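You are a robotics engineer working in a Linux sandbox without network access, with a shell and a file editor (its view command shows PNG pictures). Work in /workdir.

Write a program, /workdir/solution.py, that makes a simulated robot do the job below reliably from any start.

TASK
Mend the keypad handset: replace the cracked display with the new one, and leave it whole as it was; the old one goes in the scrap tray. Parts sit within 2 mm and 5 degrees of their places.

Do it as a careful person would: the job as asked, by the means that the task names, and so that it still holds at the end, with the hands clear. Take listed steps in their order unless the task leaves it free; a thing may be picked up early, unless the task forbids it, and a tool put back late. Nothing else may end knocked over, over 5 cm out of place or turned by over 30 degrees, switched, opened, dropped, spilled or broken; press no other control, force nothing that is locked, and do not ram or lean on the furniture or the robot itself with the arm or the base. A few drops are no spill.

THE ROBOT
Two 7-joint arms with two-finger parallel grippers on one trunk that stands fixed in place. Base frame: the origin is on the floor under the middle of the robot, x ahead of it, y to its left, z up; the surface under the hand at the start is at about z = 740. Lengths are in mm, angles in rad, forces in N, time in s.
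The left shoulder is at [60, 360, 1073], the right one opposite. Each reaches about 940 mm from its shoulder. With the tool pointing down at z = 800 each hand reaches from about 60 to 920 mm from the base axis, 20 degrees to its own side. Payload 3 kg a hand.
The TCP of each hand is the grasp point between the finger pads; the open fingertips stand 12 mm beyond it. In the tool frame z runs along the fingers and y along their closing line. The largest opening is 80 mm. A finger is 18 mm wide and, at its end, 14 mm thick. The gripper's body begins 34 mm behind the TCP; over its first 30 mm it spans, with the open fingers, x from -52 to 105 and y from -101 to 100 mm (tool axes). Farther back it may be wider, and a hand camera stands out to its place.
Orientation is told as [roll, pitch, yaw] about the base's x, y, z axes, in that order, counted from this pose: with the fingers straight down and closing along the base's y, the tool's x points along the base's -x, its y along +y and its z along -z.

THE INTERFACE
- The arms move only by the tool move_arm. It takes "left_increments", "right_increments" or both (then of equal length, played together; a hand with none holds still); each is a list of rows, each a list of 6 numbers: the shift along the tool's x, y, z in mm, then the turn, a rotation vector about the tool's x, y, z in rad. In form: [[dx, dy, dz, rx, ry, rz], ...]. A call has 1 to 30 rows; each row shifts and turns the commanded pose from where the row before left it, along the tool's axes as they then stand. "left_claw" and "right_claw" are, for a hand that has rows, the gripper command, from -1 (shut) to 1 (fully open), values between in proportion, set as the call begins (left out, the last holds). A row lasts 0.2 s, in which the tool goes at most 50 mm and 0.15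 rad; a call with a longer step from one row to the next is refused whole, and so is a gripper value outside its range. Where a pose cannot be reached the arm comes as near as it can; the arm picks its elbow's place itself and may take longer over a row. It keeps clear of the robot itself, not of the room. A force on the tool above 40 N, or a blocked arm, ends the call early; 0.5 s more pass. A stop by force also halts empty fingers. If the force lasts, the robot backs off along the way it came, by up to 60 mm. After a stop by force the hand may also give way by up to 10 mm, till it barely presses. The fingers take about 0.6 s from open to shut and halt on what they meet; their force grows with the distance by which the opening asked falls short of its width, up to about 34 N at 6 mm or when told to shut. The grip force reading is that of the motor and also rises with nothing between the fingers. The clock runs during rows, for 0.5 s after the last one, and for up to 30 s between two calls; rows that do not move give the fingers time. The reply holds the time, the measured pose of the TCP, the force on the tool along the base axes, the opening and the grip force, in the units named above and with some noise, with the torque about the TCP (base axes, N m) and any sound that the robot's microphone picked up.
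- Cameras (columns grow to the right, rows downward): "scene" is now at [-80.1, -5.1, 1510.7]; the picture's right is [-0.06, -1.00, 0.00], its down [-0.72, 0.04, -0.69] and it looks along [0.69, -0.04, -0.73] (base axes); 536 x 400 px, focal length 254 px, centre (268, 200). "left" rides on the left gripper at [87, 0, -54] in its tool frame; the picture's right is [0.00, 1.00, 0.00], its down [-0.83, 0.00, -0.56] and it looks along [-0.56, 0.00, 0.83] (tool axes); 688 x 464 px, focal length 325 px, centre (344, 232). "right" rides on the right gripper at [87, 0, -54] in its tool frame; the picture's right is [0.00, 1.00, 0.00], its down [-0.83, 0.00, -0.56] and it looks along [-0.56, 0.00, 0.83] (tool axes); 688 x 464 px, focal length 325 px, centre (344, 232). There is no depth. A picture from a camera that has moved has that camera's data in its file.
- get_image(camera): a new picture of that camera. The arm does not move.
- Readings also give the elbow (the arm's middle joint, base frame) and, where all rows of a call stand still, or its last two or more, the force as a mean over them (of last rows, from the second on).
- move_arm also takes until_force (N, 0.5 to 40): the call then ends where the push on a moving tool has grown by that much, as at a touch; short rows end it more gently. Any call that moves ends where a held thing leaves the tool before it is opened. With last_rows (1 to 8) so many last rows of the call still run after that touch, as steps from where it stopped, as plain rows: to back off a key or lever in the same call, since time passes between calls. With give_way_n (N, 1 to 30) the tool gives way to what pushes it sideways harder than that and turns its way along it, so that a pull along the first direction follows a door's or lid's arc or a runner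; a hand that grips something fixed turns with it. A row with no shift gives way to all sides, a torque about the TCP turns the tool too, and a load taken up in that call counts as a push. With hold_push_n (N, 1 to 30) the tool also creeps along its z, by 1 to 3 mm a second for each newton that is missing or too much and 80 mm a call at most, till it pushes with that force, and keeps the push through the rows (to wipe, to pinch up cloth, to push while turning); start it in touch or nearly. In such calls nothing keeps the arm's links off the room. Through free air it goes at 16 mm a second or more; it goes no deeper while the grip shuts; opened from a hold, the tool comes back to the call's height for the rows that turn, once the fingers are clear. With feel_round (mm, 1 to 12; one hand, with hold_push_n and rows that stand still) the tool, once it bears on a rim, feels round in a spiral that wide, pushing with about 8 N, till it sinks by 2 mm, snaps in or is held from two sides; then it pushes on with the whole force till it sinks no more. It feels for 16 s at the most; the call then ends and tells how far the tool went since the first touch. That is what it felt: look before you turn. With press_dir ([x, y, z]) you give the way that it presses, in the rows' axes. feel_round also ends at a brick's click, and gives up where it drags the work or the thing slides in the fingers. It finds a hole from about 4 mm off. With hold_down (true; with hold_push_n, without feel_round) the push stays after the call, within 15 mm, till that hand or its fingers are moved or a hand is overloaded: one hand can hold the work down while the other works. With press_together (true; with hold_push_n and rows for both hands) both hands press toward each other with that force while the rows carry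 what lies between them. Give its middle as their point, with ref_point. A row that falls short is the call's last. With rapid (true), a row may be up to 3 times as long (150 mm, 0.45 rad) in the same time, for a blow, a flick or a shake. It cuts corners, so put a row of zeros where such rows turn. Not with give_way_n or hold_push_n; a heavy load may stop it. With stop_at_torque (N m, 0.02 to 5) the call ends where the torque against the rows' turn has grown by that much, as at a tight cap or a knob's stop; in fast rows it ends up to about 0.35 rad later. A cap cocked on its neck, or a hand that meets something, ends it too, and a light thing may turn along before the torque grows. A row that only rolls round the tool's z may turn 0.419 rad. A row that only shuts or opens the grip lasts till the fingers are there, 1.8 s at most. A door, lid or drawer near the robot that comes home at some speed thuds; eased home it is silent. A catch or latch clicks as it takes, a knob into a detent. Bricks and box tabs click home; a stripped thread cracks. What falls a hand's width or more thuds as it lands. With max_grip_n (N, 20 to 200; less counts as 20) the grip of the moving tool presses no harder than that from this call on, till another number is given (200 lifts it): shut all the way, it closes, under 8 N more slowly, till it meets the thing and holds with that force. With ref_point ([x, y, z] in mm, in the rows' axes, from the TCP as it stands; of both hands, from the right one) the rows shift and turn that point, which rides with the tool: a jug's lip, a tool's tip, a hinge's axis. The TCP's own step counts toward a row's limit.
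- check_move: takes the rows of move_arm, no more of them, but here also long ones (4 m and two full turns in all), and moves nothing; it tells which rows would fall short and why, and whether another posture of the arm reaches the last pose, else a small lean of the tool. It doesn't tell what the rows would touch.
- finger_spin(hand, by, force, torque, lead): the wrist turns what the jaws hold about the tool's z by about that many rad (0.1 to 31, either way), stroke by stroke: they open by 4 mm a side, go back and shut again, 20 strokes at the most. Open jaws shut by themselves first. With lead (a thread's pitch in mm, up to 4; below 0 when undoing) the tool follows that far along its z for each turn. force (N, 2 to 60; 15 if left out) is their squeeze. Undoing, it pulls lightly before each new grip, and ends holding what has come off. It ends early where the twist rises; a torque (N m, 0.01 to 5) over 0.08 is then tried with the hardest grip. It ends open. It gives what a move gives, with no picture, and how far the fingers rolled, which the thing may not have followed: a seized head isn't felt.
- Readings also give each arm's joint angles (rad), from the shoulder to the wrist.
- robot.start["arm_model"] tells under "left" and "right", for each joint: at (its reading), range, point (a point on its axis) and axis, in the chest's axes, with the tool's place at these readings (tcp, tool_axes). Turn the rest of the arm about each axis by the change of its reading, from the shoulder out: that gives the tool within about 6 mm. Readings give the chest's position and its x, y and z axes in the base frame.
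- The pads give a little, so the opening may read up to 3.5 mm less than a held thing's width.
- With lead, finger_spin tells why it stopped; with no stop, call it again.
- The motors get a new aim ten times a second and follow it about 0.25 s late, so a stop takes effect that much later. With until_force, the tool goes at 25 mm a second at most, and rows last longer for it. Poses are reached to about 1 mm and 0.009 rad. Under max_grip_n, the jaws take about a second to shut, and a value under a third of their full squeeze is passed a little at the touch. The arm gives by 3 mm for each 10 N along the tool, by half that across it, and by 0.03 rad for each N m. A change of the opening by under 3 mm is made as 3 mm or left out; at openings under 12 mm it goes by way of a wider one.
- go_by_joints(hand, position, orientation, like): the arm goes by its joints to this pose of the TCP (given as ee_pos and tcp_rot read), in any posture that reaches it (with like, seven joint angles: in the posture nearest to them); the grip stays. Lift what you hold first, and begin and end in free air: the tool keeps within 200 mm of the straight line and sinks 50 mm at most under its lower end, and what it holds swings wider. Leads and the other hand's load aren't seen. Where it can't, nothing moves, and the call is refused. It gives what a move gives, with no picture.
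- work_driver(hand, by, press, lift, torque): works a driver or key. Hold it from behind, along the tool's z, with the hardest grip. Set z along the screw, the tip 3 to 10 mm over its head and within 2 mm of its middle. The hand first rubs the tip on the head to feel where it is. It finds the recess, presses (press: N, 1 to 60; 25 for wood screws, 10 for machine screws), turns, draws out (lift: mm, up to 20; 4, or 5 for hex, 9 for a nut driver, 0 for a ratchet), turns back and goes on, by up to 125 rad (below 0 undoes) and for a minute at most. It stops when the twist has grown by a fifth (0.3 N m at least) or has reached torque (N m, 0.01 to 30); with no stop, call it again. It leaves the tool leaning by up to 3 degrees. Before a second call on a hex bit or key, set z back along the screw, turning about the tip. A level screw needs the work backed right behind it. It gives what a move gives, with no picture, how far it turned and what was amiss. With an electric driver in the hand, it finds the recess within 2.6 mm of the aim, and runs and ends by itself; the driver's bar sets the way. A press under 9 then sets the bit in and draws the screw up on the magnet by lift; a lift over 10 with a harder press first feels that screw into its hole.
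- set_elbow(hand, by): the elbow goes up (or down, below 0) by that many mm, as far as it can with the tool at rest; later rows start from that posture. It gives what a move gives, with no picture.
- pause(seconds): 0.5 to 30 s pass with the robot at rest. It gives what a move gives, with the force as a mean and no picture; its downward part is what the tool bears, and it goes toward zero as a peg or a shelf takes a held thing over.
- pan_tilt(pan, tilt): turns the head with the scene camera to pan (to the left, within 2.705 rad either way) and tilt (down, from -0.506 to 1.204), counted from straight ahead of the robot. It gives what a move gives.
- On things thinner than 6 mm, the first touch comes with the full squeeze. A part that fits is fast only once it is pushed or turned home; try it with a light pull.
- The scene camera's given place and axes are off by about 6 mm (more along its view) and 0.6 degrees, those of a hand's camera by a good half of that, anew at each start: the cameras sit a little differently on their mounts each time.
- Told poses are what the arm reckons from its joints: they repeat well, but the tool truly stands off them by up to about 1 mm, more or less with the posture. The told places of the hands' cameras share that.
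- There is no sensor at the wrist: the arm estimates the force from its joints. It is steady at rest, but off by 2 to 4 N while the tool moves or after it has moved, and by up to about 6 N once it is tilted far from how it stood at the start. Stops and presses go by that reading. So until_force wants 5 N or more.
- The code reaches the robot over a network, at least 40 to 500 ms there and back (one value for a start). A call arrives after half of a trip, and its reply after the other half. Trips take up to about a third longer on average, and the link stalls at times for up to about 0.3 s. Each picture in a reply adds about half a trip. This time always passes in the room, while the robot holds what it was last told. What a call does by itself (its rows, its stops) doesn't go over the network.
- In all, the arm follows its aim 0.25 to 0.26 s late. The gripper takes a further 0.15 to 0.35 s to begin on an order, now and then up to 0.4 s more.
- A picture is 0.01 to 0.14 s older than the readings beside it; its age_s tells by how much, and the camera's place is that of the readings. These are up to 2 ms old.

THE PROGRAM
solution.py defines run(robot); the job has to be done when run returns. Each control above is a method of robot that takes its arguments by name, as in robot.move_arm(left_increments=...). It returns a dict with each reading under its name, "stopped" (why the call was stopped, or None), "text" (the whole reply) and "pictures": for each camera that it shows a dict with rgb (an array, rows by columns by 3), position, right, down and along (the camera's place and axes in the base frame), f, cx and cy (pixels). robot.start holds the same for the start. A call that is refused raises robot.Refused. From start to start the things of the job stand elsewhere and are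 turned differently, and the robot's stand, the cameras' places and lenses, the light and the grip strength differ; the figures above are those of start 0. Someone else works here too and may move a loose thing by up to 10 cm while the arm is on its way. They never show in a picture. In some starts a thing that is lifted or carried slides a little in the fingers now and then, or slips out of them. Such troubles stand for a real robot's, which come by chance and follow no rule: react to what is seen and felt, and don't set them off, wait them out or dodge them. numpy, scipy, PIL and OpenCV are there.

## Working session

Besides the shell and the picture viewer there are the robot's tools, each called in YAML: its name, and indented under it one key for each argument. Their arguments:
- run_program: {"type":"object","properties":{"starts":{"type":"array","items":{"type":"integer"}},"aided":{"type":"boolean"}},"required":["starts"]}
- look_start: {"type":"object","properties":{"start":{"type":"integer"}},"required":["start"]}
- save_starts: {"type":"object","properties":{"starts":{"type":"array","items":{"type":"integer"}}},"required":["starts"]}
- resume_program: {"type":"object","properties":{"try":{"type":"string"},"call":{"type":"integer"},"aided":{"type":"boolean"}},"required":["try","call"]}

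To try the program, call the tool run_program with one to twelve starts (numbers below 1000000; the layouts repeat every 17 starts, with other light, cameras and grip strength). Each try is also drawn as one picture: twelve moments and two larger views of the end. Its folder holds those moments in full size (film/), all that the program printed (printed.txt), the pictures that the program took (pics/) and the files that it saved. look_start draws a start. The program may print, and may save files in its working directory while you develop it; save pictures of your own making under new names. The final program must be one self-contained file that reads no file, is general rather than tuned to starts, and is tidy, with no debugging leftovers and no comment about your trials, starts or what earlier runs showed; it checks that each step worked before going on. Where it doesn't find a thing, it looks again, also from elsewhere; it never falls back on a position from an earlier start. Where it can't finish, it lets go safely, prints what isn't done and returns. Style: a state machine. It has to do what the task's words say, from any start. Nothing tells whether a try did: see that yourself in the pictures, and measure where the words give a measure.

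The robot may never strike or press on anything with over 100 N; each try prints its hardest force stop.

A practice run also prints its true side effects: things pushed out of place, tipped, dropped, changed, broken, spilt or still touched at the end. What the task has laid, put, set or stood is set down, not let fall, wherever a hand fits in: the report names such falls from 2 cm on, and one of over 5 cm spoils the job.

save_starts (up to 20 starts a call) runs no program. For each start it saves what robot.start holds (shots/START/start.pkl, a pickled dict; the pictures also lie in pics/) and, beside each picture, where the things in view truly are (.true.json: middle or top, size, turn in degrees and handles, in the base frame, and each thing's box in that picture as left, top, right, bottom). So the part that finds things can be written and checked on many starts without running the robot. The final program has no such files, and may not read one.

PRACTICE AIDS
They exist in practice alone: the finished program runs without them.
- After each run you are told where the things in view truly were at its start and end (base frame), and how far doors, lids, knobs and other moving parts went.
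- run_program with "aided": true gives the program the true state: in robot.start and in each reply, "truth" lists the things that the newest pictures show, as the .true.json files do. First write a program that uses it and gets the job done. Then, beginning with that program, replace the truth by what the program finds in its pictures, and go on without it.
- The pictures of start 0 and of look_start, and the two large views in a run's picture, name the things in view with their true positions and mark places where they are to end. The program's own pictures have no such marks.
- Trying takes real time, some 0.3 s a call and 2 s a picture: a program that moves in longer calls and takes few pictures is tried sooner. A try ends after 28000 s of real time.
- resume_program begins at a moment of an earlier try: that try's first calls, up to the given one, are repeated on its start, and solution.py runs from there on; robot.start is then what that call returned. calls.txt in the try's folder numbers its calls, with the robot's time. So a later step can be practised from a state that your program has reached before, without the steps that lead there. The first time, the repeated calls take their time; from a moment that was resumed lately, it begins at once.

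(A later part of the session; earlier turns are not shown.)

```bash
                attempts += 1
                if attempts == 4 or aside < part.play + 0.3 and above < (0.7 if part.press_at is None else 2.8):
                    break
                hand.move(raised(hand.aim, part.lead_in), 2)
                touching = False
            if aside < 1.2 and above < part.lead_in + 2.5 and hand.settle(raised(pose, part.lead_in), 2):
                hand.touch(bench.fixture.pose[:3, 2] * -(part.lead_in + 6))
                touching = True
            else:
                hand.move(raised(pose, max(above, part.lead_in)), 4)
                hand.move(raised(pose, part.lead_in), 4, rest=2)
        self.let_go()
        return self.check

    def press(self):
        """Push a part home with the shut fingertips, keeping the push upright, until it snaps."""
        hand, part = self.hand, self.part
        top = self.bench.seat(part) @ frame((part.press_at, 0, part.model.size[2] + TIP))
        hand.travel(raised(top, 14), TRAVEL_Z, 0)
        hand.set_opening(0)
        hand.move(raised(top, 6), 4, rest=3)
        idle = hand.force
        hand.sounds.clear()
        hand.touch(UP * -9)
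        start = hand.aim
        for _ in range(16):
            push = hand.force - idle
            if any('snap' in sound for sound in hand.sounds) or push[2] > PRESS_MOST - 4:
                break
            hand.move(nudged(hand.aim, (*np.clip(0.12 * push[:2], -1, 1), -1.5)), 1, rest=2, loaded=True)
        self.snapped = any('snap' in sound for sound in hand.sounds)
        hand.move(start, 3, loaded=True)
        hand.move(raised(top, HOVER - 4), 8, rest=2, **{hand.side + '_claw': 0.6})
        self.misfits += not self.snapped
        return self.check

    def lost(self):
        """The part has left the fingers, or the move was stopped: get clear and look for it."""
        hand = self.hand
        if hand.gap > self.grip.width - 7:
            self.tries += 1
            hand.move(raised(hand.aim, 8), 4)
            return self.route if self.tries <= TRIES_PER_STEP else self.fail(f'the {self.part.name} is blocked')
        print(f'The {self.part.name} slipped out of the fingers.')
        self.part.pose = hand.pose @ self.held
        self.part.pose[2, 3] = TABLE_Z
        self.held = None
        hand.move(raised(hand.aim, 25), 12)
        return self.find

    def check(self):
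        """Look at the part that was just let go or pressed."""
        view = self.hand.look()
        if self.destination == SEAT:
            self.refit_fixture(view)
        return self.judge if self.spot(self.part, view) else self.find

    def judge(self):
        """Decide from where the part was seen whether the step is done."""
        part, bench = self.part, self.bench
        if self.destination == TABLE:
            clear = min(gaps(carry(part.pose, part.model.corners), thing).min() for thing in bench.others(part)) > 15
            return self.next_step if clear and part.pose[2, 3] < TABLE_Z + 3 else self.choose_grip
        if self.destination == SCRAP:
            return self.next_step if bench.in_tray(part) else self.choose_grip
        if not bench.at_seat(part):
            return self.choose_grip
        aside, above, highest = bench.seat_error(part)
        if part.press_at is None:
            if aside < part.play + 0.3 and above < 0.7 and highest < 1.3:
                return self.next_step
        elif aside < 1.3 and (self.snapped and above < 1.0 or above < 0.5 and self.misfits):
            return self.next_step
        elif aside < 1.6 and above < 3.2 and self.misfits % 2 == 0 and not self.snapped:
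            return self.press
        self.misfits += 1
        return self.choose_grip

    def finish(self):
        self.withdraw()
        print('The new display is in, the handset is shut, and the cracked display lies in the scrap tray.')

    def give_up(self):
        """Set down whatever is held, get clear, and tell what is left undone."""
        print(f'Stopped because {self.trouble}. Not done: '
              + '; '.join(f'{part.name} {destination}' for part, destination in self.steps) + '.')
        if self.held is not None:
            self.hand.touch(UP * (TABLE_Z + TIP - 3 - self.hand.aim[2, 3]))
            self.let_go()
        self.withdraw()

    def withdraw(self):
        for hand in sorted(self.hands, key=lambda h: h is not self.hand):
            hand.travel(hand.home, TRAVEL_Z + 60, FULL_OPENING)


def run(robot):
    Job(robot).run()
E
cat > dev/wrap.py <<'E'


# ---------------- development wrapper
import pickle, time as _time, traceback
_LOG=None; _N=[0]; _T={}
def _log(*a): print(*a,file=_LOG,flush=True)
def _ps(T): return '[%.2f %.2f %.2f | %.1f %.1f %.1f]'%(*T[:3,3],*np.degrees(Rotation.from_matrix(T[:3,:3]).as_euler('xyz')))
class _R:
    def __init__(s,r): s.r=r; s.start=r.start; s.Refused=r.Refused; s.truth(r.start)
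    def truth(s,r):
        for t in r.get('truth',[]):
            if 'centre' in t and t['name']!='leaflet':
                v=(t['centre'],t['yaw']+90,t['tilt'])
                if _T.get(t['name'])!=v: _log('        TRUTH',t['name'],*v)
                _T[t['name']]=v
    def move_arm(s,**k):
        r=s.r.move_arm(**k); sd='left' if 'left_increments' in k else 'right'
        h=[l for l in r['text'].splitlines() if l.startswith('heard')]
        _log('      mv',sd[0],len(k[sd+'_increments']),{a:round(b,2) for a,b in k.items() if 'incr' not in a} or '','t',r['time'],r[sd+'_ee_pos'],np.degrees(r[sd+'_tcp_rot']).round(1),'F',r[sd+'_contact_force'],'gap',r[sd+'_finger_gap'],(r['stopped'] or '')[:75],*h)
        return r
    def get_image(s,**k):
        r=s.r.get_image(**k); _N[0]+=1; _log('    pic',_N[0],k['camera']); s.truth(r); return r
def _wrap(cls,name,after=None,before=None):
    f=getattr(cls,name)
    def g(self,*a,**k):
        if before: before(self,*a)
        r=f(self,*a,**k)
        if after: after(self,r,*a)
        return r
    setattr(cls,name,g)
for _n in 'survey measure_fixture next_step find choose_grip grasp route lay_down scrap insert press lost check judge finish give_up'.split()+[n for n in ('free_up','turn_over','reopen','inspect') if hasattr(Job,n)]:
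    _wrap(Job,_n,before=lambda s,n=_n:_log('STATE',n,s.steps and s.part.name,s.steps and s.destination,'tries',s.tries,'mis',s.misfits,'cpu %.0f'%_time.process_time()))
_F=[]
_wrap(View,'track',after=lambda s,r,*a:_F.append(r))
def _best():
    b=max(_F,key=lambda f:f.match*f.sight**.5) if _F else None; n=len(_F); _F.clear()
    return 'm%.2f s%.2f n%d'%(b.match,b.sight,n) if b else ''
def _rel(s,t):
    return ('rel '+_ps(np.linalg.inv(s.bench.seat(t))@t.pose)+' err %.2f %.2f %.2f'%s.bench.seat_error(t)) if isinstance(t,Part) and s.bench.fixture.pose is not None and t.pose is not None and norm((t.pose-s.bench.seat(t))[:3,3])<25 else ''
_wrap(Job,'spot',before=lambda s,*a:_F.clear(),after=lambda s,r,t,*a:_log('    spot',t.name,r,_ps(t.pose) if t.pose is not None else None,_best(),_rel(s,t)))
_wrap(Job,'refit_fixture',before=lambda s,*a:_F.clear(),after=lambda s,r,*a:_log('    fixture',_ps(s.bench.fixture.pose),_best(),_rel(s,s.part) if s.held is not None else ''))
_wrap(Job,'see_held',before=lambda s,*a:_F.clear(),after=lambda s,r,*a:_log('    held',r is not None,_ps(s.held),_best()))
def _keep(s,v,p): pickle.dump(dict(jpg=cv2.imencode('.png',np.asarray(p['rgb'])[...,::-1])[1],f=p['f'],cx=p['cx'],cy=p['cy'],camera=v.camera,hidden=cv2.imencode('.png',v.hidden)[1],truth=dict(_T)),open('v%03d.pkl'%_N[0],'wb'))
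_wrap(Hand,'view_of',after=_keep)
_pg=plan_grip
def plan_grip(*a):
    g=_pg(*a); _log('    grip',g and (g.hand.side,_ps(g.pose),g.width,g.opening,round(g.cost,1),round(g.hand.stretch(g.pose)))); return g
def run(robot):
    global _LOG; _LOG=open('log.txt','w')
    try: Job(_R(robot)).run()
    except Exception: _log(traceback.format_exc()); raise
E
cat > mk.sh <<'E'
#!/bin/sh
cd /workdir
if [ "$1" = final ]; then cat src/p*.py > solution.py; else cat src/p*.py dev/wrap.py > solution.py; fi
python -m py_compile solution.py
E
chmod +x mk.sh; ./mk.sh; sed -i "s#p\[0-3\]\*#p[0-5]*#" dv.py
cat > t6.py <<'E'
from dv import *
class Rb: pass
for s in range(17):
    st=pickle.load(open(f'shots/{s}/start.pkl','rb')); rb=Rb(); rb.start=st
    t=[]
    for f in glob.glob(f'shots/{s}/pics/*.true.json'): t+=json.load(open(f))['things']
    d={x['name']:x for x in t if 'centre' in x}
    out=[]; t0=time.time()
    for side in('left','right'):
        h=Hand(rb,side); ok=h.calibrate(st['pictures'][side]); v=h.view_of(st['pictures'][side]); o=side[0]+str(int(ok))
        for m,z,n in((COVER,29,'front cover'),(TRAY,0,'scrap tray'),(BOARD,0,'red parts board')):
            f=v.search(m,(680,0,740+z),480,FLAT)
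            o+='  '+('%s %.2f %.2f y%.0f'%((f[0].pose[:2,3]-d[n]['centre'][:2]).round(0),f[0].match,f[0].sight,np.degrees(wrap(yaw_of(f[0].pose)-math.radians(d[n]['yaw']+90)))) if f else '-').ljust(28)
        print(s,o,round(time.time()-t0,1))
E
python t6.py
```

```text
0 l1  [0. 1.] 0.95 1.00 y0          [1. 1.] 1.00 1.00 y0          -                            1.9
0 r1  [-1. -1.] 0.90 1.00 y-0       [-147. -361.] 0.67 0.57 y34   -                            3.8
1 l1  [1. 0.] 0.98 1.00 y-0         [3. 1.] 1.00 1.00 y0          [ 1. -3.] 0.98 0.55 y-180    1.8
1 r1  [ 0. -1.] 0.95 1.00 y-0       -                             [1. 0.] 1.00 1.00 y-180      3.6
2 l1  [ 1. -1.] 0.96 1.00 y-0       [ 2. -1.] 1.00 1.00 y-0       [ 1. -5.] 1.00 0.72 y180     1.7
2 r1  [-2.  1.] 0.96 1.00 y-0       -                             [1. 3.] 1.00 1.00 y-180      3.6
3 l1  [3. 1.] 0.96 1.00 y0          [3. 2.] 1.00 1.00 y1          [ 4. -1.] 1.00 0.50 y-179    1.8
3 r1  [ 2. -1.] 0.91 1.00 y-0       [-134. -458.] 0.68 0.58 y108  [ 2. -0.] 1.00 0.71 y-180    3.5
4 l1  [-1. -1.] 0.91 1.00 y0        [2. 0.] 1.00 1.00 y1          [ 0. -3.] 1.00 1.00 y-0      1.7
4 r1  [4. 4.] 0.89 1.00 y-0         [ 4. 14.] 0.92 0.61 y1        [3. 2.] 1.00 1.00 y-180      3.4
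5 l1  [ 1. -4.] 0.92 1.00 y0        [ 6. -1.] 0.99 1.00 y0        [ 2. -7.] 1.00 1.00 y-0      1.7
5 r1  [3. 1.] 0.75 1.00 y-1         -                             [5. 1.] 1.00 1.00 y-180      3.3
6 l1  [-1. -0.] 0.93 1.00 y-0       [ 2. -1.] 1.00 1.00 y-0       -                            1.6
6 r1  [ 2. -1.] 0.84 0.94 y-1       [10.  6.] 1.00 1.00 y-1       [ 3. -2.] 1.00 1.00 y-180    3.3
7 l1  [ 1. -1.] 1.00 1.00 y0        [ 3. -0.] 1.00 1.00 y0        [ 2. -2.] 1.00 1.00 y-180    1.7
7 r1  [-1. -1.] 0.83 0.91 y-1       -                             [1. 2.] 1.00 1.00 y0         3.5
8 l1  [-0.  1.] 0.89 1.00 y0        [0. 1.] 0.71 1.00 y0          -                            1.9
8 r1  [ 2. -1.] 0.84 1.00 y-1       [7. 8.] 1.00 0.71 y1          [ 1. -0.] 1.00 1.00 y180     3.7
9 l1  [ 1. -0.] 0.92 0.98 y-0       [3. 0.] 1.00 1.00 y0          -                            1.7
9 r1  [-1. -0.] 0.81 1.00 y-0       -                             [-0. -0.] 1.00 1.00 y-0      3.5
10 l1  [ 1. -0.] 0.96 1.00 y-0       [5. 1.] 1.00 1.00 y0          -                            1.8
10 r1  [-0.  1.] 0.83 1.00 y-0       -                             [3. 1.] 1.00 1.00 y-180      3.5
11 l1  [1. 0.] 0.98 1.00 y0          [3. 0.] 1.00 1.00 y-0         -                            1.7
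11 r1  [-2. -2.] 0.80 1.00 y-0       [3. 7.] 1.00 0.64 y-179       [ 2. -1.] 1.00 1.00 y-179    3.5
12 l1  [1. 0.] 0.96 1.00 y0          [1. 1.] 1.00 1.00 y0          [ 4. -3.] 1.00 1.00 y180     1.8
12 r1  -                             -                             [6. 2.] 1.00 1.00 y-179      3.6
13 l1  [-0.  0.] 0.91 1.00 y0        [2. 1.] 1.00 1.00 y0          -                            1.6
13 r1  [ 1. -1.] 0.79 1.00 y-1       [6. 8.] 1.00 0.61 y1          [ 1. -0.] 1.00 1.00 y-180    3.4
14 l1  [-1.  3.] 0.91 1.00 y0        [2. 2.] 1.00 1.00 y0          [ 5. -3.] 1.00 1.00 y-0      1.8
14 r1  [-2.  0.] 0.88 1.00 y-0       -                             [2. 1.] 1.00 1.00 y-0        3.5
15 l1  [3. 0.] 0.95 1.00 y1          [3. 2.] 1.00 1.00 y1          [ 4. -1.] 1.00 1.00 y1       1.7
15 r1  [2. 1.] 0.80 1.00 y-0         -                             [2. 0.] 1.00 1.00 y0         3.5
16 l1  [-0. -2.] 1.00 1.00 y-0       [ 1. -1.] 1.00 1.00 y0        [ 2. -6.] 1.00 1.00 y180     1.6
16 r1  [-2. -2.] 1.00 1.00 y-0       -                             [1. 0.] 1.00 1.00 y-0        3.5
```

```bash
cd /workdir; ls; wc -l src/*.py dev/wrap.py; cat mk.sh; cat src/p0_head.py src/p1_geom.py src/p2_models.py
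```

```text
__pycache__
ba.pkl
ba.py
c1.py
c2.py
c3.py
c4.py
dev
dv.py
m0.npy
m1.npy
mk.sh
mont.py
pics
runs
shots
solution.py
src
start0
t1.py
t2.py
t3.py
t4.py
t5.py
t6.py
tr.py
   15 src/p0_head.py
   61 src/p1_geom.py
  113 src/p2_models.py
  202 src/p3_vision.py
  135 src/p4_hand.py
  204 src/p5_bench.py
  456 src/p6_job.py
   51 dev/wrap.py
 1237 total
#!/bin/sh
cd /workdir
if [ "$1" = final ]; then cat src/p*.py > solution.py; else cat src/p*.py dev/wrap.py > solution.py; fi
python -m py_compile solution.py
"""Replace the cracked display of a keypad handset that is clamped in a fixture.

The parts are found by fitting edge models to the pictures of the hand cameras.
A state machine takes off cover, keypad and frame, scraps the old display, and
builds the handset up again round the new one.  Lengths are in mm.
"""
import copy
import itertools
import math
from dataclasses import dataclass

import cv2
import numpy as np
from scipy.spatial.transform import Rotation

# ------------------------------------------------------------------ geometry

UP = np.array([0.0, 0.0, 1.0])
FINGERS_DOWN = np.diag([-1.0, 1.0, -1.0])


def frame(point=(0, 0, 0), axes=None):
    """A pose as a 4 x 4 matrix."""
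    pose = np.eye(4)
    pose[:3, 3] = point
    if axes is not None:
        pose[:3, :3] = axes
    return pose


def turn(vector):
    return Rotation.from_rotvec(vector).as_matrix()


def turn_between(start, end):
    """The rotation vector, in base axes, that takes one pose's axes to another's."""
    return Rotation.from_matrix(end[:3, :3] @ start[:3, :3].T).as_rotvec()


def level(point, yaw=0.0):
    return frame(point, turn(UP * yaw))


def carry(pose, points):
    return np.asarray(points, float) @ pose[:3, :3].T + pose[:3, 3]


def nudged(pose, shift=(0, 0, 0), spin=(0, 0, 0)):
    """The pose shifted, and turned about its own origin, along the base axes."""
    return frame(pose[:3, 3] + shift, turn(spin) @ pose[:3, :3])


def raised(pose, height):
    return nudged(pose, UP * height)


def yaw_of(pose):
    return math.atan2(-pose[0, 1], pose[1, 1])


def tilt_of(pose):
    return math.acos(min(1.0, abs(pose[2, 2])))


def wrap(angle):
    return (angle + math.pi) % math.tau - math.pi


def norm(vector):
    return float(np.linalg.norm(vector))


def lattice(*axes):
    return np.stack(np.meshgrid(*axes, indexing='ij'), -1).reshape(-1, len(axes)).astype(float)


# --------------------------------------------------------------- edge models
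# A thing's own axes: x toward the handset's display end, y to its left, z up,
# with the origin in the middle of its underside.

LIGHT, DARK, BLUE, GREEN, RED, ORANGE = range(6)
CHANNELS = np.array([[1 / 3, 1 / 3, 1 / 3], [-1 / 3, -1 / 3, -1 / 3], [-0.5, -0.5, 1.0],
                     [-0.8, 1.0, -0.2], [1.0, -1.0, 0.0], [0.6, 0.4, -1.0]], np.float32)
STEP, EITHER, LINE = range(3)


def edge(start, end, z, channel, kind=STEP, wall=0.0, pitch=2.5):
    """Samples of an edge; a STEP has more of the channel on its left.

    Where the wall under the edge faces the camera, the edge shows at its foot.
    """
    start, end = np.array(start, float), np.array(end, float)
    length = norm(end - start)
    count = max(1, round(length / pitch))
    dx, dy = (end - start) / length
    return [(*(start + (end - start) * (i + 0.5) / count), z, dy, -dx, 0, wall, channel, kind)
            for i in range(count)]


def outline(x0, x1, y0, y1, z, channel, kind=STEP, wall=0.0, corner=1.0, hole=False, pitch=2.5):
    """The four sides of a rectangle, short of its corners."""
    sides = [((x0 + corner, y0), (x1 - corner, y0)), ((x1, y0 + corner), (x1, y1 - corner)),
             ((x1 - corner, y1), (x0 + corner, y1)), ((x0, y1 - corner), (x0, y0 + corner))]
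    return [sample for side in sides
            for sample in edge(*(side[::-1] if hole else side), z, channel, kind, wall, pitch)]


def disc(x, y, radius, z, channel, count):
    angles = np.arange(count) * math.tau / count
    return [(x + radius * c, y + radius * s, z, c, s, 0, 0, channel, STEP)
            for c, s in zip(np.cos(angles), np.sin(angles))]


class Model:
    """A thing's size, its edges, and one mark (place and channel) to look for first."""

    def __init__(self, size, samples, mark=(0, 0, 0), mark_channel=DARK, mark_radius=2.0, grain=1.0):
        table = np.array(samples, np.float32)
        self.size = np.array(size, float)
        self.points, self.normals, self.walls = table[:, :3], table[:, 3:6], table[:, 6]
        self.channels, self.kinds = table[:, 7].astype(int), table[:, 8].astype(int)
        self.mark, self.mark_channel, self.mark_radius = np.array(mark, float), mark_channel, mark_radius
        self.grain = grain
        self.corners = lattice((-0.5, 0.5), (-0.5, 0.5), (0, 1)) * self.size


COVER = Model(
    (112, 48, 8),
    outline(-56, 56, -24, 24, 7.5, BLUE, wall=7.4, corner=9)
    + outline(-47.7, -4.3, -19.7, 19.7, 8, BLUE, wall=1.4, corner=2, hole=True)
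    + outline(4.9, 44.8, -16.9, 16.9, 8, BLUE, corner=2, hole=True)
    + edge((50, -5), (50, 5), 8, DARK, LINE, pitch=1.5),
    mark=(0, 0, 8), mark_channel=BLUE, mark_radius=4.5)

KEYPAD = Model(
    (46, 42, 4),
    outline(9.35, 20.7, 6.75, 18.75, 3.95, GREEN, pitch=1.5)
    + outline(9.35, 20.7, -18.75, -6.75, 3.95, RED, pitch=1.5)
    + edge((8.85, -5), (8.85, 5), 3.95, LIGHT, pitch=1.2)
    + edge((-20, -18.75), (9, -18.75), 3.95, LIGHT, EITHER, wall=2)
    + edge((9, 18.75), (-20, 18.75), 3.95, LIGHT, EITHER, wall=2)
    + edge((-20.85, 18), (-20.85, -18), 3.95, LIGHT, EITHER, wall=2)
    + [s for y in (-6.35, 6.35) for s in edge((-20, y), (9, y), 3.95, DARK, LINE, pitch=2)]
    + [s for x in (-13.7, -6.1, 1.5) for s in edge((x, -18), (x, 18), 3.95, DARK, LINE)],
    mark=(15, -12.75, 4), mark_channel=RED, mark_radius=5.0)

FRAME = Model(
    (104, 44, 5),
    outline(-47.2, -5, -19.1, 19.1, 5, LIGHT)
    + [s for x in np.linspace(-43.12, -10.04, 5) for y in (-12.55, 0, 12.55) for s in disc(x, y, 2.35, 5, DARK, 6)]
    + outline(-52, 52, -22, 22, 5, LIGHT, EITHER, wall=5.1, corner=5, pitch=3.5)
    + outline(3.95, 43.95, -17, 17, 5, LIGHT, EITHER, wall=0.3, corner=2, hole=True),
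    mark=(-26.6, 0, 5), mark_channel=DARK, mark_radius=2.3)

DISPLAY = Model(
    (46, 38, 4),
    outline(-17.3, 21.3, -17.4, 17.4, 4, DARK, pitch=2)
    + outline(-22.7, -18.7, -10.9, 10.9, 4.15, ORANGE, corner=0.6, pitch=1.0)
    + outline(-23, 23, -19.05, 19.05, 4, LIGHT, wall=4.3),
    mark=(-20.7, 0, 4), mark_channel=ORANGE, mark_radius=2.2)

FIXTURE_EDGES = (
    edge((-62, -30.8), (62, -30.8), 21.3, DARK, wall=12.65, pitch=3)
    + edge((62, 30.8), (-62, 30.8), 21.3, DARK, wall=12.65, pitch=3)
    + edge((-63.9, 29), (-63.9, 12), 21.3, DARK, wall=12.65, pitch=1.5)
    + edge((-63.9, -12), (-63.9, -29), 21.3, DARK, wall=12.65, pitch=1.5)
    + [s for x in (-71, 71) for y in (-43, 43) for s in disc(x, y, 1.52, 9.6, DARK, 12)]
    + outline(-79, 79, -51.2, 51.2, 8.2, LIGHT, EITHER, wall=8.5, corner=8, pitch=6))
FIXTURE = Model((160, 102, 22), FIXTURE_EDGES)
BARE_FIXTURE = Model((160, 102, 22), FIXTURE_EDGES + outline(-54.3, 54.3, -22.35, 22.35, 29, GREEN, corner=9))

TRAY = Model(
    (100, 130, 26), outline(-50, 50, -65, 65, 26, ORANGE, wall=26, corner=10, pitch=4),
    mark=(0, 0, 4), mark_channel=ORANGE, mark_radius=45, grain=3.0)

BOARD = Model(
    (100, 90, 4), outline(-50, 50, -45, 45, 4, RED, wall=4, corner=10, pitch=4),
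    mark=(0, 0, 4), mark_channel=RED, mark_radius=45, grain=3.0)


# The edges of the two open finger pads, in axes whose z points toward the camera.
PAD_AXES = frame(axes=np.array([[0, 0, -1], [0, -1, 0], [-1, 0, 0]]))
PADS = Model(
    (1, 1, 1),
    edge((8, 48.75), (-4.5, 48.75), 9.9, DARK, pitch=1) + edge((-4.5, -48.75), (8, -48.75), 9.9, DARK, pitch=1)
    + [s for y in (42.7, -47.7) for s in edge((9.1, y), (9.1, y + 5), 9.9, DARK, pitch=0.6)]
    + [s for y in (47.7, -42.7) for s in edge((-5.45, y), (-5.45, y - 5), -8.1, DARK, pitch=0.6)])
```

```bash
cd /workdir; cat src/p3_vision.py src/p4_hand.py
```

```text
# -------------------------------------------------------------------- vision

@dataclass
class Fit:
    pose: np.ndarray
    match: float    # share of the edges in sight that were found in their places
    sight: float    # share of all edges that are in sight

    @property
    def good(self):
        return self.match > 0.55 and self.sight > 0.45


def told_camera(picture):
    axes = np.array([picture['right'], picture['down'], picture['along']], float).T
    return frame(picture['position'], Rotation.from_matrix(axes).as_matrix())


class View:
    """A picture with its camera's pose, split into colour channels."""

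    def __init__(self, picture, camera):
        rgb = np.asarray(picture['rgb'], np.float32) / 255
        pixels = rgb[::4, ::4].reshape(-1, 3)
        mean = pixels.mean(1)
        grey = pixels[(np.ptp(pixels, axis=1) < 0.35 * mean) & (mean > 0.15) & (mean < 0.9)]
        if len(grey):
            rgb = rgb / np.median(grey / grey.mean(1, keepdims=True), axis=0).astype(np.float32)
        self.planes = np.ascontiguousarray((rgb @ CHANNELS.T).transpose(2, 0, 1))
        self.height, self.width = rgb.shape[:2]
        self.focal = float(picture['f'])
        self.middle = np.array([picture['cx'] - 0.5, picture['cy'] - 0.5], np.float32)
        self.camera = camera
        self.hidden = np.zeros(rgb.shape[:2], np.uint8)
        self.blurs = {}

    def blurred(self, sigma):
        sigma = max(0.5, round(sigma * 2) / 2)
        if sigma not in self.blurs:
            self.blurs[sigma] = np.array([cv2.GaussianBlur(p, (0, 0), sigma) for p in self.planes])
        return self.blurs[sigma]

    def pixel(self, local):
        return local[..., :2] / np.maximum(local[..., 2:], 1) * self.focal + self.middle

    def project(self, points):
        return self.pixel(carry(np.linalg.inv(self.camera), points))

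    def onto(self, pixels, z):
        """Where the rays through these pixels meet the level plane at height z."""
        flat = (np.asarray(pixels, float) - self.middle) / self.focal
        rays = np.concatenate([flat, np.ones_like(flat[..., :1])], -1) @ self.camera[:3, :3].T
        return self.camera[:3, 3] + rays * (z - self.camera[2, 3]) / np.minimum(rays[..., 2:], -1e-3)

    def scale_at(self, point):
        """Pixels to the millimetre."""
        return self.focal / max(30.0, (point - self.camera[:3, 3]) @ self.camera[:3, 2])

    def behind(self, corners):
        """The same view, less what the convex body with these corners covers."""
        other = copy.copy(self)
        hull = cv2.convexHull(np.clip(self.project(corners), -4000, 4000).astype(np.int32))
        other.hidden = cv2.fillConvexPoly(self.hidden.copy(), hull, 1)
        return other

    def index(self, pixels):
        """Flat indices of the pixels, and whether they are in sight."""
        x, y = (pixels[..., 0] + 0.5).astype(np.int32), (pixels[..., 1] + 0.5).astype(np.int32)
        inside = (x > 2) & (x < self.width - 3) & (y > 2) & (y < self.height - 3)
        flat = np.where(inside, y * self.width + x, 0)
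        return flat, inside & (self.hidden.ravel()[flat] == 0)

    def sample(self, channels, pixels):
        """Smooth values at an array of pixels; each row has its own channel."""
        rows = np.clip(pixels[..., 1], 0, self.height - 1) + np.reshape(channels, (-1, 1)) * self.height
        return cv2.remap(self.blurred(0.5).reshape(-1, self.width), pixels[..., 0].astype(np.float32),
                         rows.astype(np.float32), cv2.INTER_CUBIC, borderMode=cv2.BORDER_REPLICATE)

    def scores(self, model, poses, reach):
        """For each pose, how well the two sides of the model's edges differ as they should."""
        use = np.flatnonzero(model.kinds != LINE)
        points, normals, walls = model.points[use], model.normals[use], model.walls[use]
        planes = self.blurred(0.45 * reach * self.scale_at(poses[0, :3, 3])).ravel()
        offsets = model.channels[use] * self.height * self.width
        either = model.kinds[use] == EITHER
        result = []
        for first in range(0, len(poses), 2000):
            local = (np.linalg.inv(self.camera) @ poses[first:first + 2000]).astype(np.float32)
            axes = local[:, :3, :3].transpose(0, 2, 1)
            at, out = points @ axes + local[:, None, :3, 3], normals @ axes
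            at -= ((np.einsum('ijk,ijk->ij', at, out) < 0) * walls)[..., None] * axes[:, None, 2]
            inner, inner_seen = self.index(self.pixel(at - reach * out))
            outer, outer_seen = self.index(self.pixel(at + reach * out))
            step = planes[inner + offsets] - planes[outer + offsets]
            step = np.where(either, 0.6 * np.abs(step), step)
            result.append((step / (np.abs(step) + 0.08) * (inner_seen & outer_seen)).mean(1))
        return np.concatenate(result)

    def measure(self, model, pose, reach):
        """Look across each edge sample: its point, normal in the picture, offset and weight."""
        points, normals = carry(pose, model.points), model.normals @ pose[:3, :3].T
        facing = np.einsum('ij,ij->i', self.camera[:3, 3] - points, normals) > 0
        points = points - np.outer(facing * model.walls, pose[:3, 2])
        pixels = self.project(points)
        along = self.project(points + 0.1 * np.cross(pose[:3, 2], normals)) - pixels
        along /= np.linalg.norm(along, axis=1, keepdims=True) + 1e-9
        across = along[:, ::-1] * [1, -1]
        across *= np.sign(np.einsum('ij,ij->i', across, self.project(points + 0.1 * normals) - pixels))[:, None]
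        steps = np.arange(-reach - 2.5, reach + 2.6, 0.5)
        line = pixels[:, None] + steps[:, None] * across[:, None]
        profile = sum(self.sample(model.channels, line + a * along[:, None]) for a in (-0.8, 0, 0.8)) / 3
        slope = profile[:, 2:-6] - profile[:, 6:-2]
        ridge = profile[:, 4:-4] - np.maximum(profile[:, :-8], profile[:, 8:]) / 2 \
            - (profile[:, :-8] + profile[:, 8:]) / 4
        kinds = model.kinds[:, None]
        response = np.where(kinds == STEP, slope, np.where(kinds == EITHER, np.abs(slope), ridge))
        before, here, after, steps = response[:, :-2], response[:, 1:-1], response[:, 2:], steps[5:-5]
        peaks = np.where((here >= before) & (here > after), np.maximum(here, 0), 0)
        best = np.argmax(np.sqrt(peaks) * np.exp(-0.5 * (steps / reach) ** 2), axis=1)
        before, here, after, peak = (v[np.arange(len(best)), best] for v in (before, here, after, peaks))
        offset = steps[best] + 0.25 * np.clip((before - after) / np.minimum(before + after - 2 * here, -1e-6), -1, 1)
        seen = self.index(pixels)[1]
        return points, across, offset, np.clip((peak - 0.015) / 0.05, 0, 1) * seen, seen

    def refine(self, model, pose, prior, spread, reaches=(4, 3, 2, 2, 1.5)):
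        """Least squares on the edges, held to a prior pose within its spread (3 shifts, 3 turns)."""
        stiffness = np.diag(1 / np.square(spread))
        for reach in reaches:
            points, across, offset, weight, seen = self.measure(model, pose, reach)
            local = carry(np.linalg.inv(self.camera), points)
            slope = np.column_stack([across, -np.einsum('ij,ij->i', across, local[:, :2]) / local[:, 2]])
            slope = (slope * self.focal / local[:, 2:]) @ self.camera[:3, :3].T
            rows = np.hstack([slope, np.cross(points - pose[:3, 3], slope)])
            pull = np.concatenate([prior[:3, 3] - pose[:3, 3], turn_between(pose, prior)])
            change = np.zeros(6)
            for width in (0.7 * reach, 0.4 * reach, 0.3 * reach):
                trust = 4 * weight / (1 + ((offset - rows @ change) / width) ** 2) ** 2
                change = np.linalg.solve(rows.T * trust @ rows + stiffness, rows.T * trust @ offset + stiffness @ pull)
            pose = nudged(pose, change[:3], change[3:])
        found = (np.abs(offset - rows @ change) < 0.9) * np.minimum(1, 2 * weight)
        return Fit(pose, found.sum() / max(1, seen.sum()), seen.mean())

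    def track(self, model, guess, spread):
        """Fit the model near a guess: a narrowing random search, then least squares."""
        random = np.random.default_rng(0)
        spread = np.array(spread, float)
        centre, scatter = np.zeros((1, 6)), spread
        for reach, count in ((2.2, 2000), (1.6, 1000), (1.1, 700), (0.8, 500)):
            trials = centre[random.integers(len(centre), size=count)] + random.normal(size=(count, 6)) * scatter
            trials[:len(centre)] = centre
            poses = np.tile(guess, (count, 1, 1))
            poses[:, :3, :3] = turn(trials[:, 3:]) @ guess[:3, :3]
            poses[:, :3, 3] += trials[:, :3]
            score = self.scores(model, poses, reach * model.grain) - 0.002 * np.square(trials / spread).sum(1)
            order = np.argsort(-score)
            centre = trials[order[:12]]
            scatter = np.minimum(0.55 * scatter, np.array([1, 1, 1, 0.05, 0.05, 0.04]) * reach * 0.6)
        return self.refine(model, poses[order[0]], guess, spread)

    def marks(self, model, centre, radius):
        """Places near the centre that look like the model's mark."""
        z = centre[2] + model.mark[2]
        sigma = 0.55 * model.mark_radius * self.scale_at(centre)
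        plane = self.planes[model.mark_channel]
        blobs = cv2.GaussianBlur(plane, (0, 0), sigma) - cv2.GaussianBlur(plane, (0, 0), 2 * sigma)
        strength = np.where(self.hidden, 0, blobs)
        pixels = np.argwhere(strength > 0.006)[:, ::-1]
        places = self.onto(pixels, z)
        near = np.linalg.norm(places[:, :2] - centre[:2], axis=1) < radius + norm(model.mark[:2])
        pixels, places = pixels[near], places[near]
        order = np.argsort(-strength[pixels[:, 1], pixels[:, 0]])
        first = np.unique(np.round(places[order, :2] / (3 * model.grain)), axis=0, return_index=True)[1]
        return places[order[np.sort(first)[:400]]]

    def search(self, model, centre, radius, spread):
        """Fits of the model in any heading within the radius of the centre, best first."""
        places = self.marks(model, np.asarray(centre, float), radius)
        if not len(places):
            return []
        headings = turn(np.outer(np.arange(60) * math.tau / 60, UP))
        poses = np.tile(np.eye(4), (len(places), 60, 1, 1))
        poses[..., :3, :3] = headings
        poses[..., :3, 3] = places[:, None] - headings @ model.mark
        poses = poses.reshape(-1, 4, 4)
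        score = self.scores(model, poses, 2.2 * model.grain)
        ends = poses[:, :2, 3] + poses[:, :2, 0] * 30
        fits = []
        for _ in range(6):
            best = np.argmax(score)
            fits.append(self.track(model, poses[best], spread))
            score[np.linalg.norm(poses[:, :2, 3] - poses[best, :2, 3], axis=1)
                  + np.linalg.norm(ends - ends[best], axis=1) < 12 * model.grain] = -1
        return sorted((f for f in fits if f.good), key=lambda f: -f.match * f.sight ** 0.5)

    def shows_cracks(self, pose):
        """Whether the glass of the display at this pose has bright lines in it."""
        pixels = self.project(carry(pose, lattice(np.arange(-13, 17, 0.5), np.arange(-13, 13, 0.5), [4])))
        glass = self.sample(LIGHT, pixels.reshape(60, -1, 2))
        lines = cv2.morphologyEx(cv2.GaussianBlur(glass, (0, 0), 1), cv2.MORPH_TOPHAT, np.ones((9, 9)))
        return bool(np.percentile(lines, 93) > 0.035)


# --------------------------------------------------------------------- hands
# A hand's pose has its origin at the TCP, z up along the fingers and y along their closing line.

TIP = 12.0                  # the fingertips stand this far beyond the TCP
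FULL_OPENING = 80.0
TOUCH_FORCE = 5.0
STRETCH_EASY, STRETCH_MOST = 690.0, 712.0       # from shoulder to wrist
WRIST_TURN_MOST = 1.9
PALM = np.vstack([lattice(np.linspace(-52, 52, 5), np.linspace(-100, 100, 11), [34]),
                  lattice((-105, -80), (-40, -20, 0, 20, 40), [34])])
FINGER = np.vstack([lattice((-8, -4, 0, 4, 8), (2, 7, 12), [-TIP]),
                    lattice((-9, 0, 9), (0, 7, 14), (-9, -3, 4)),
                    lattice((-10, 10), [24], [14]), lattice((-11, 11), [35], [24])])


def hand_points(opening):
    """Points on the outside of a hand."""
    finger = FINGER + [0, opening / 2, 0]
    return np.vstack([finger, finger * [1, -1, 1], PALM])


class Hand:
    """One arm with its gripper and camera."""

    def __init__(self, robot, side):
        self.robot, self.side, self.reading = robot, side, robot.start
        sign = 1 if side == 'left' else -1
        self.shoulder = np.array([60.0, sign * 360.0, 1073.0])
        self.home = level((380, sign * 450, 1050))
        self.aim = self.pose
        self.told_mount = np.linalg.inv(self.pose) @ told_camera(robot.start['pictures'][side])
        self.mount = self.told_mount
        self.sounds = []

    @property
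    def pose(self):
        return frame(self.reading[self.side + '_ee_pos'],
                     Rotation.from_euler('xyz', self.reading[self.side + '_tcp_rot']).as_matrix())

    @property
    def gap(self):
        return self.reading[self.side + '_finger_gap']

    @property
    def force(self):
        return np.array(self.reading[self.side + '_contact_force'], float)

    def stretch(self, pose):
        """How far the arm has to stretch for this pose; infinite where the wrist cannot turn so far."""
        way = pose[:3, 3] - self.shoulder
        if abs(wrap(yaw_of(pose) - math.atan2(way[1], way[0]))) > WRIST_TURN_MOST or norm(way[:2]) < 280:
            return math.inf
        x, y, z = carry(np.linalg.inv(pose), self.shoulder)
        return math.hypot(math.hypot(x, y) - 88, z - 207)

    def call(self, rows, **options):
        """Play rows; tell whether they ran to their end."""
        self.reading = self.robot.move_arm(**{self.side + '_increments': rows}, **options)
        self.sounds += [line for line in self.reading['text'].splitlines() if line.startswith('heard')]
        if self.reading['stopped']:
            self.aim = self.pose
        return not self.reading['stopped']

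    def move(self, goal, step=40.0, rest=0, loaded=False, **options):
        """Go straight to a pose, by so many mm a row; tell whether nothing stopped the move."""
        shift = goal[:3, 3] - self.aim[:3, 3]
        spin = self.aim[:3, :3].T @ turn_between(self.aim, goal)
        count = max(1, math.ceil(norm(shift) / step), math.ceil(norm(spin) / min(0.13, 0.02 + step / 250)))
        rows = [np.concatenate([FINGERS_DOWN @ (self.aim[:3, :3] @ turn(spin * i / count)).T @ shift,
                                FINGERS_DOWN @ spin]) / count for i in range(count)] + [np.zeros(6)] * rest
        for first in range(0, len(rows), 30):
            if not self.call([row.tolist() for row in rows[first:first + 30]], **options):
                return False
        fell_short = norm(self.pose[:3, 3] - goal[:3, 3]) > 3 or norm(turn_between(self.pose, goal)) > 0.03
        self.aim = self.pose if fell_short and not loaded else goal
        return True

    def settle(self, goal, step=8.0, within=(0.35, 0.35, 0.5)):
        """Move, then trim the aim until the readings are as near to the goal as the arm can get."""
        trim = np.zeros(3)
        for _ in range(4):
            if not self.move(nudged(goal, trim), step, rest=1):
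                return False
            error = goal[:3, 3] - self.pose[:3, 3]
            if np.all(np.abs(error) <= within):
                break
            trim += np.where(np.abs(error) > within, np.clip(0.7 * error, -0.6, 0.6), 0)
        return True

    def touch(self, shift):
        """Move slowly until something is touched; tell whether that happened."""
        return not self.move(nudged(self.aim, shift), step=1.0, until_force=TOUCH_FORCE)

    def set_opening(self, opening):
        self.call([[0.0] * 6] * 5, **{self.side + '_claw': min(1.0, 2 * opening / FULL_OPENING - 1)})

    def travel(self, goal, height, opening=None):
        """Go to a pose with empty fingers, no lower than the given height on the way."""
        claw = {} if opening is None else {self.side + '_claw': min(1.0, 2 * opening / FULL_OPENING - 1)}
        if norm((goal - self.aim)[:2, 3]) > 12 or norm(turn_between(self.aim, goal)) > 0.2:
            if self.aim[2, 3] < height - 2:
                self.move(raised(self.aim, height - self.aim[2, 3]), 20)
            if goal[2, 3] < height - 2:
                self.move(raised(goal, height - goal[2, 3]), **claw)
        return self.move(goal, 40 if goal[2, 3] > height - 2 else 15, rest=2, **claw)

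    def picture(self):
        return self.robot.get_image(camera=self.side)['pictures'][self.side]

    def calibrate(self, picture):
        """Find the camera's true place on the hand from where it sees the open pads."""
        fit = View(picture, self.told_mount).track(PADS, PAD_AXES, (3.5, 3.5, 3.5, 0.003, 0.003, 0.003))
        if fit.match > 0.8:
            self.mount = PAD_AXES @ np.linalg.inv(fit.pose) @ self.told_mount
        return fit.match > 0.8

    def view_of(self, picture):
        """The picture as a view, with the fingers left out."""
        pose = told_camera(picture) @ np.linalg.inv(self.told_mount)
        view = View(picture, pose @ self.mount)
        half = self.gap / 2
        for sign in (1, -1):
            pad = lattice((-9, 9), sign * np.array([half, half + 15]), (-10, 6))
            link = lattice((-11, 11), sign * np.array([half + 12, half + 70]), [36])
            view = view.behind(carry(pose, pad)).behind(carry(pose, np.vstack([pad[np.abs(pad[:, 1]) > half + 1], link])))
        return view

    def look(self):
        return self.view_of(self.picture())

    def pose_in(self, view):
        """The hand's pose at the moment of the view."""
        return view.camera @ np.linalg.inv(self.mount)
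```

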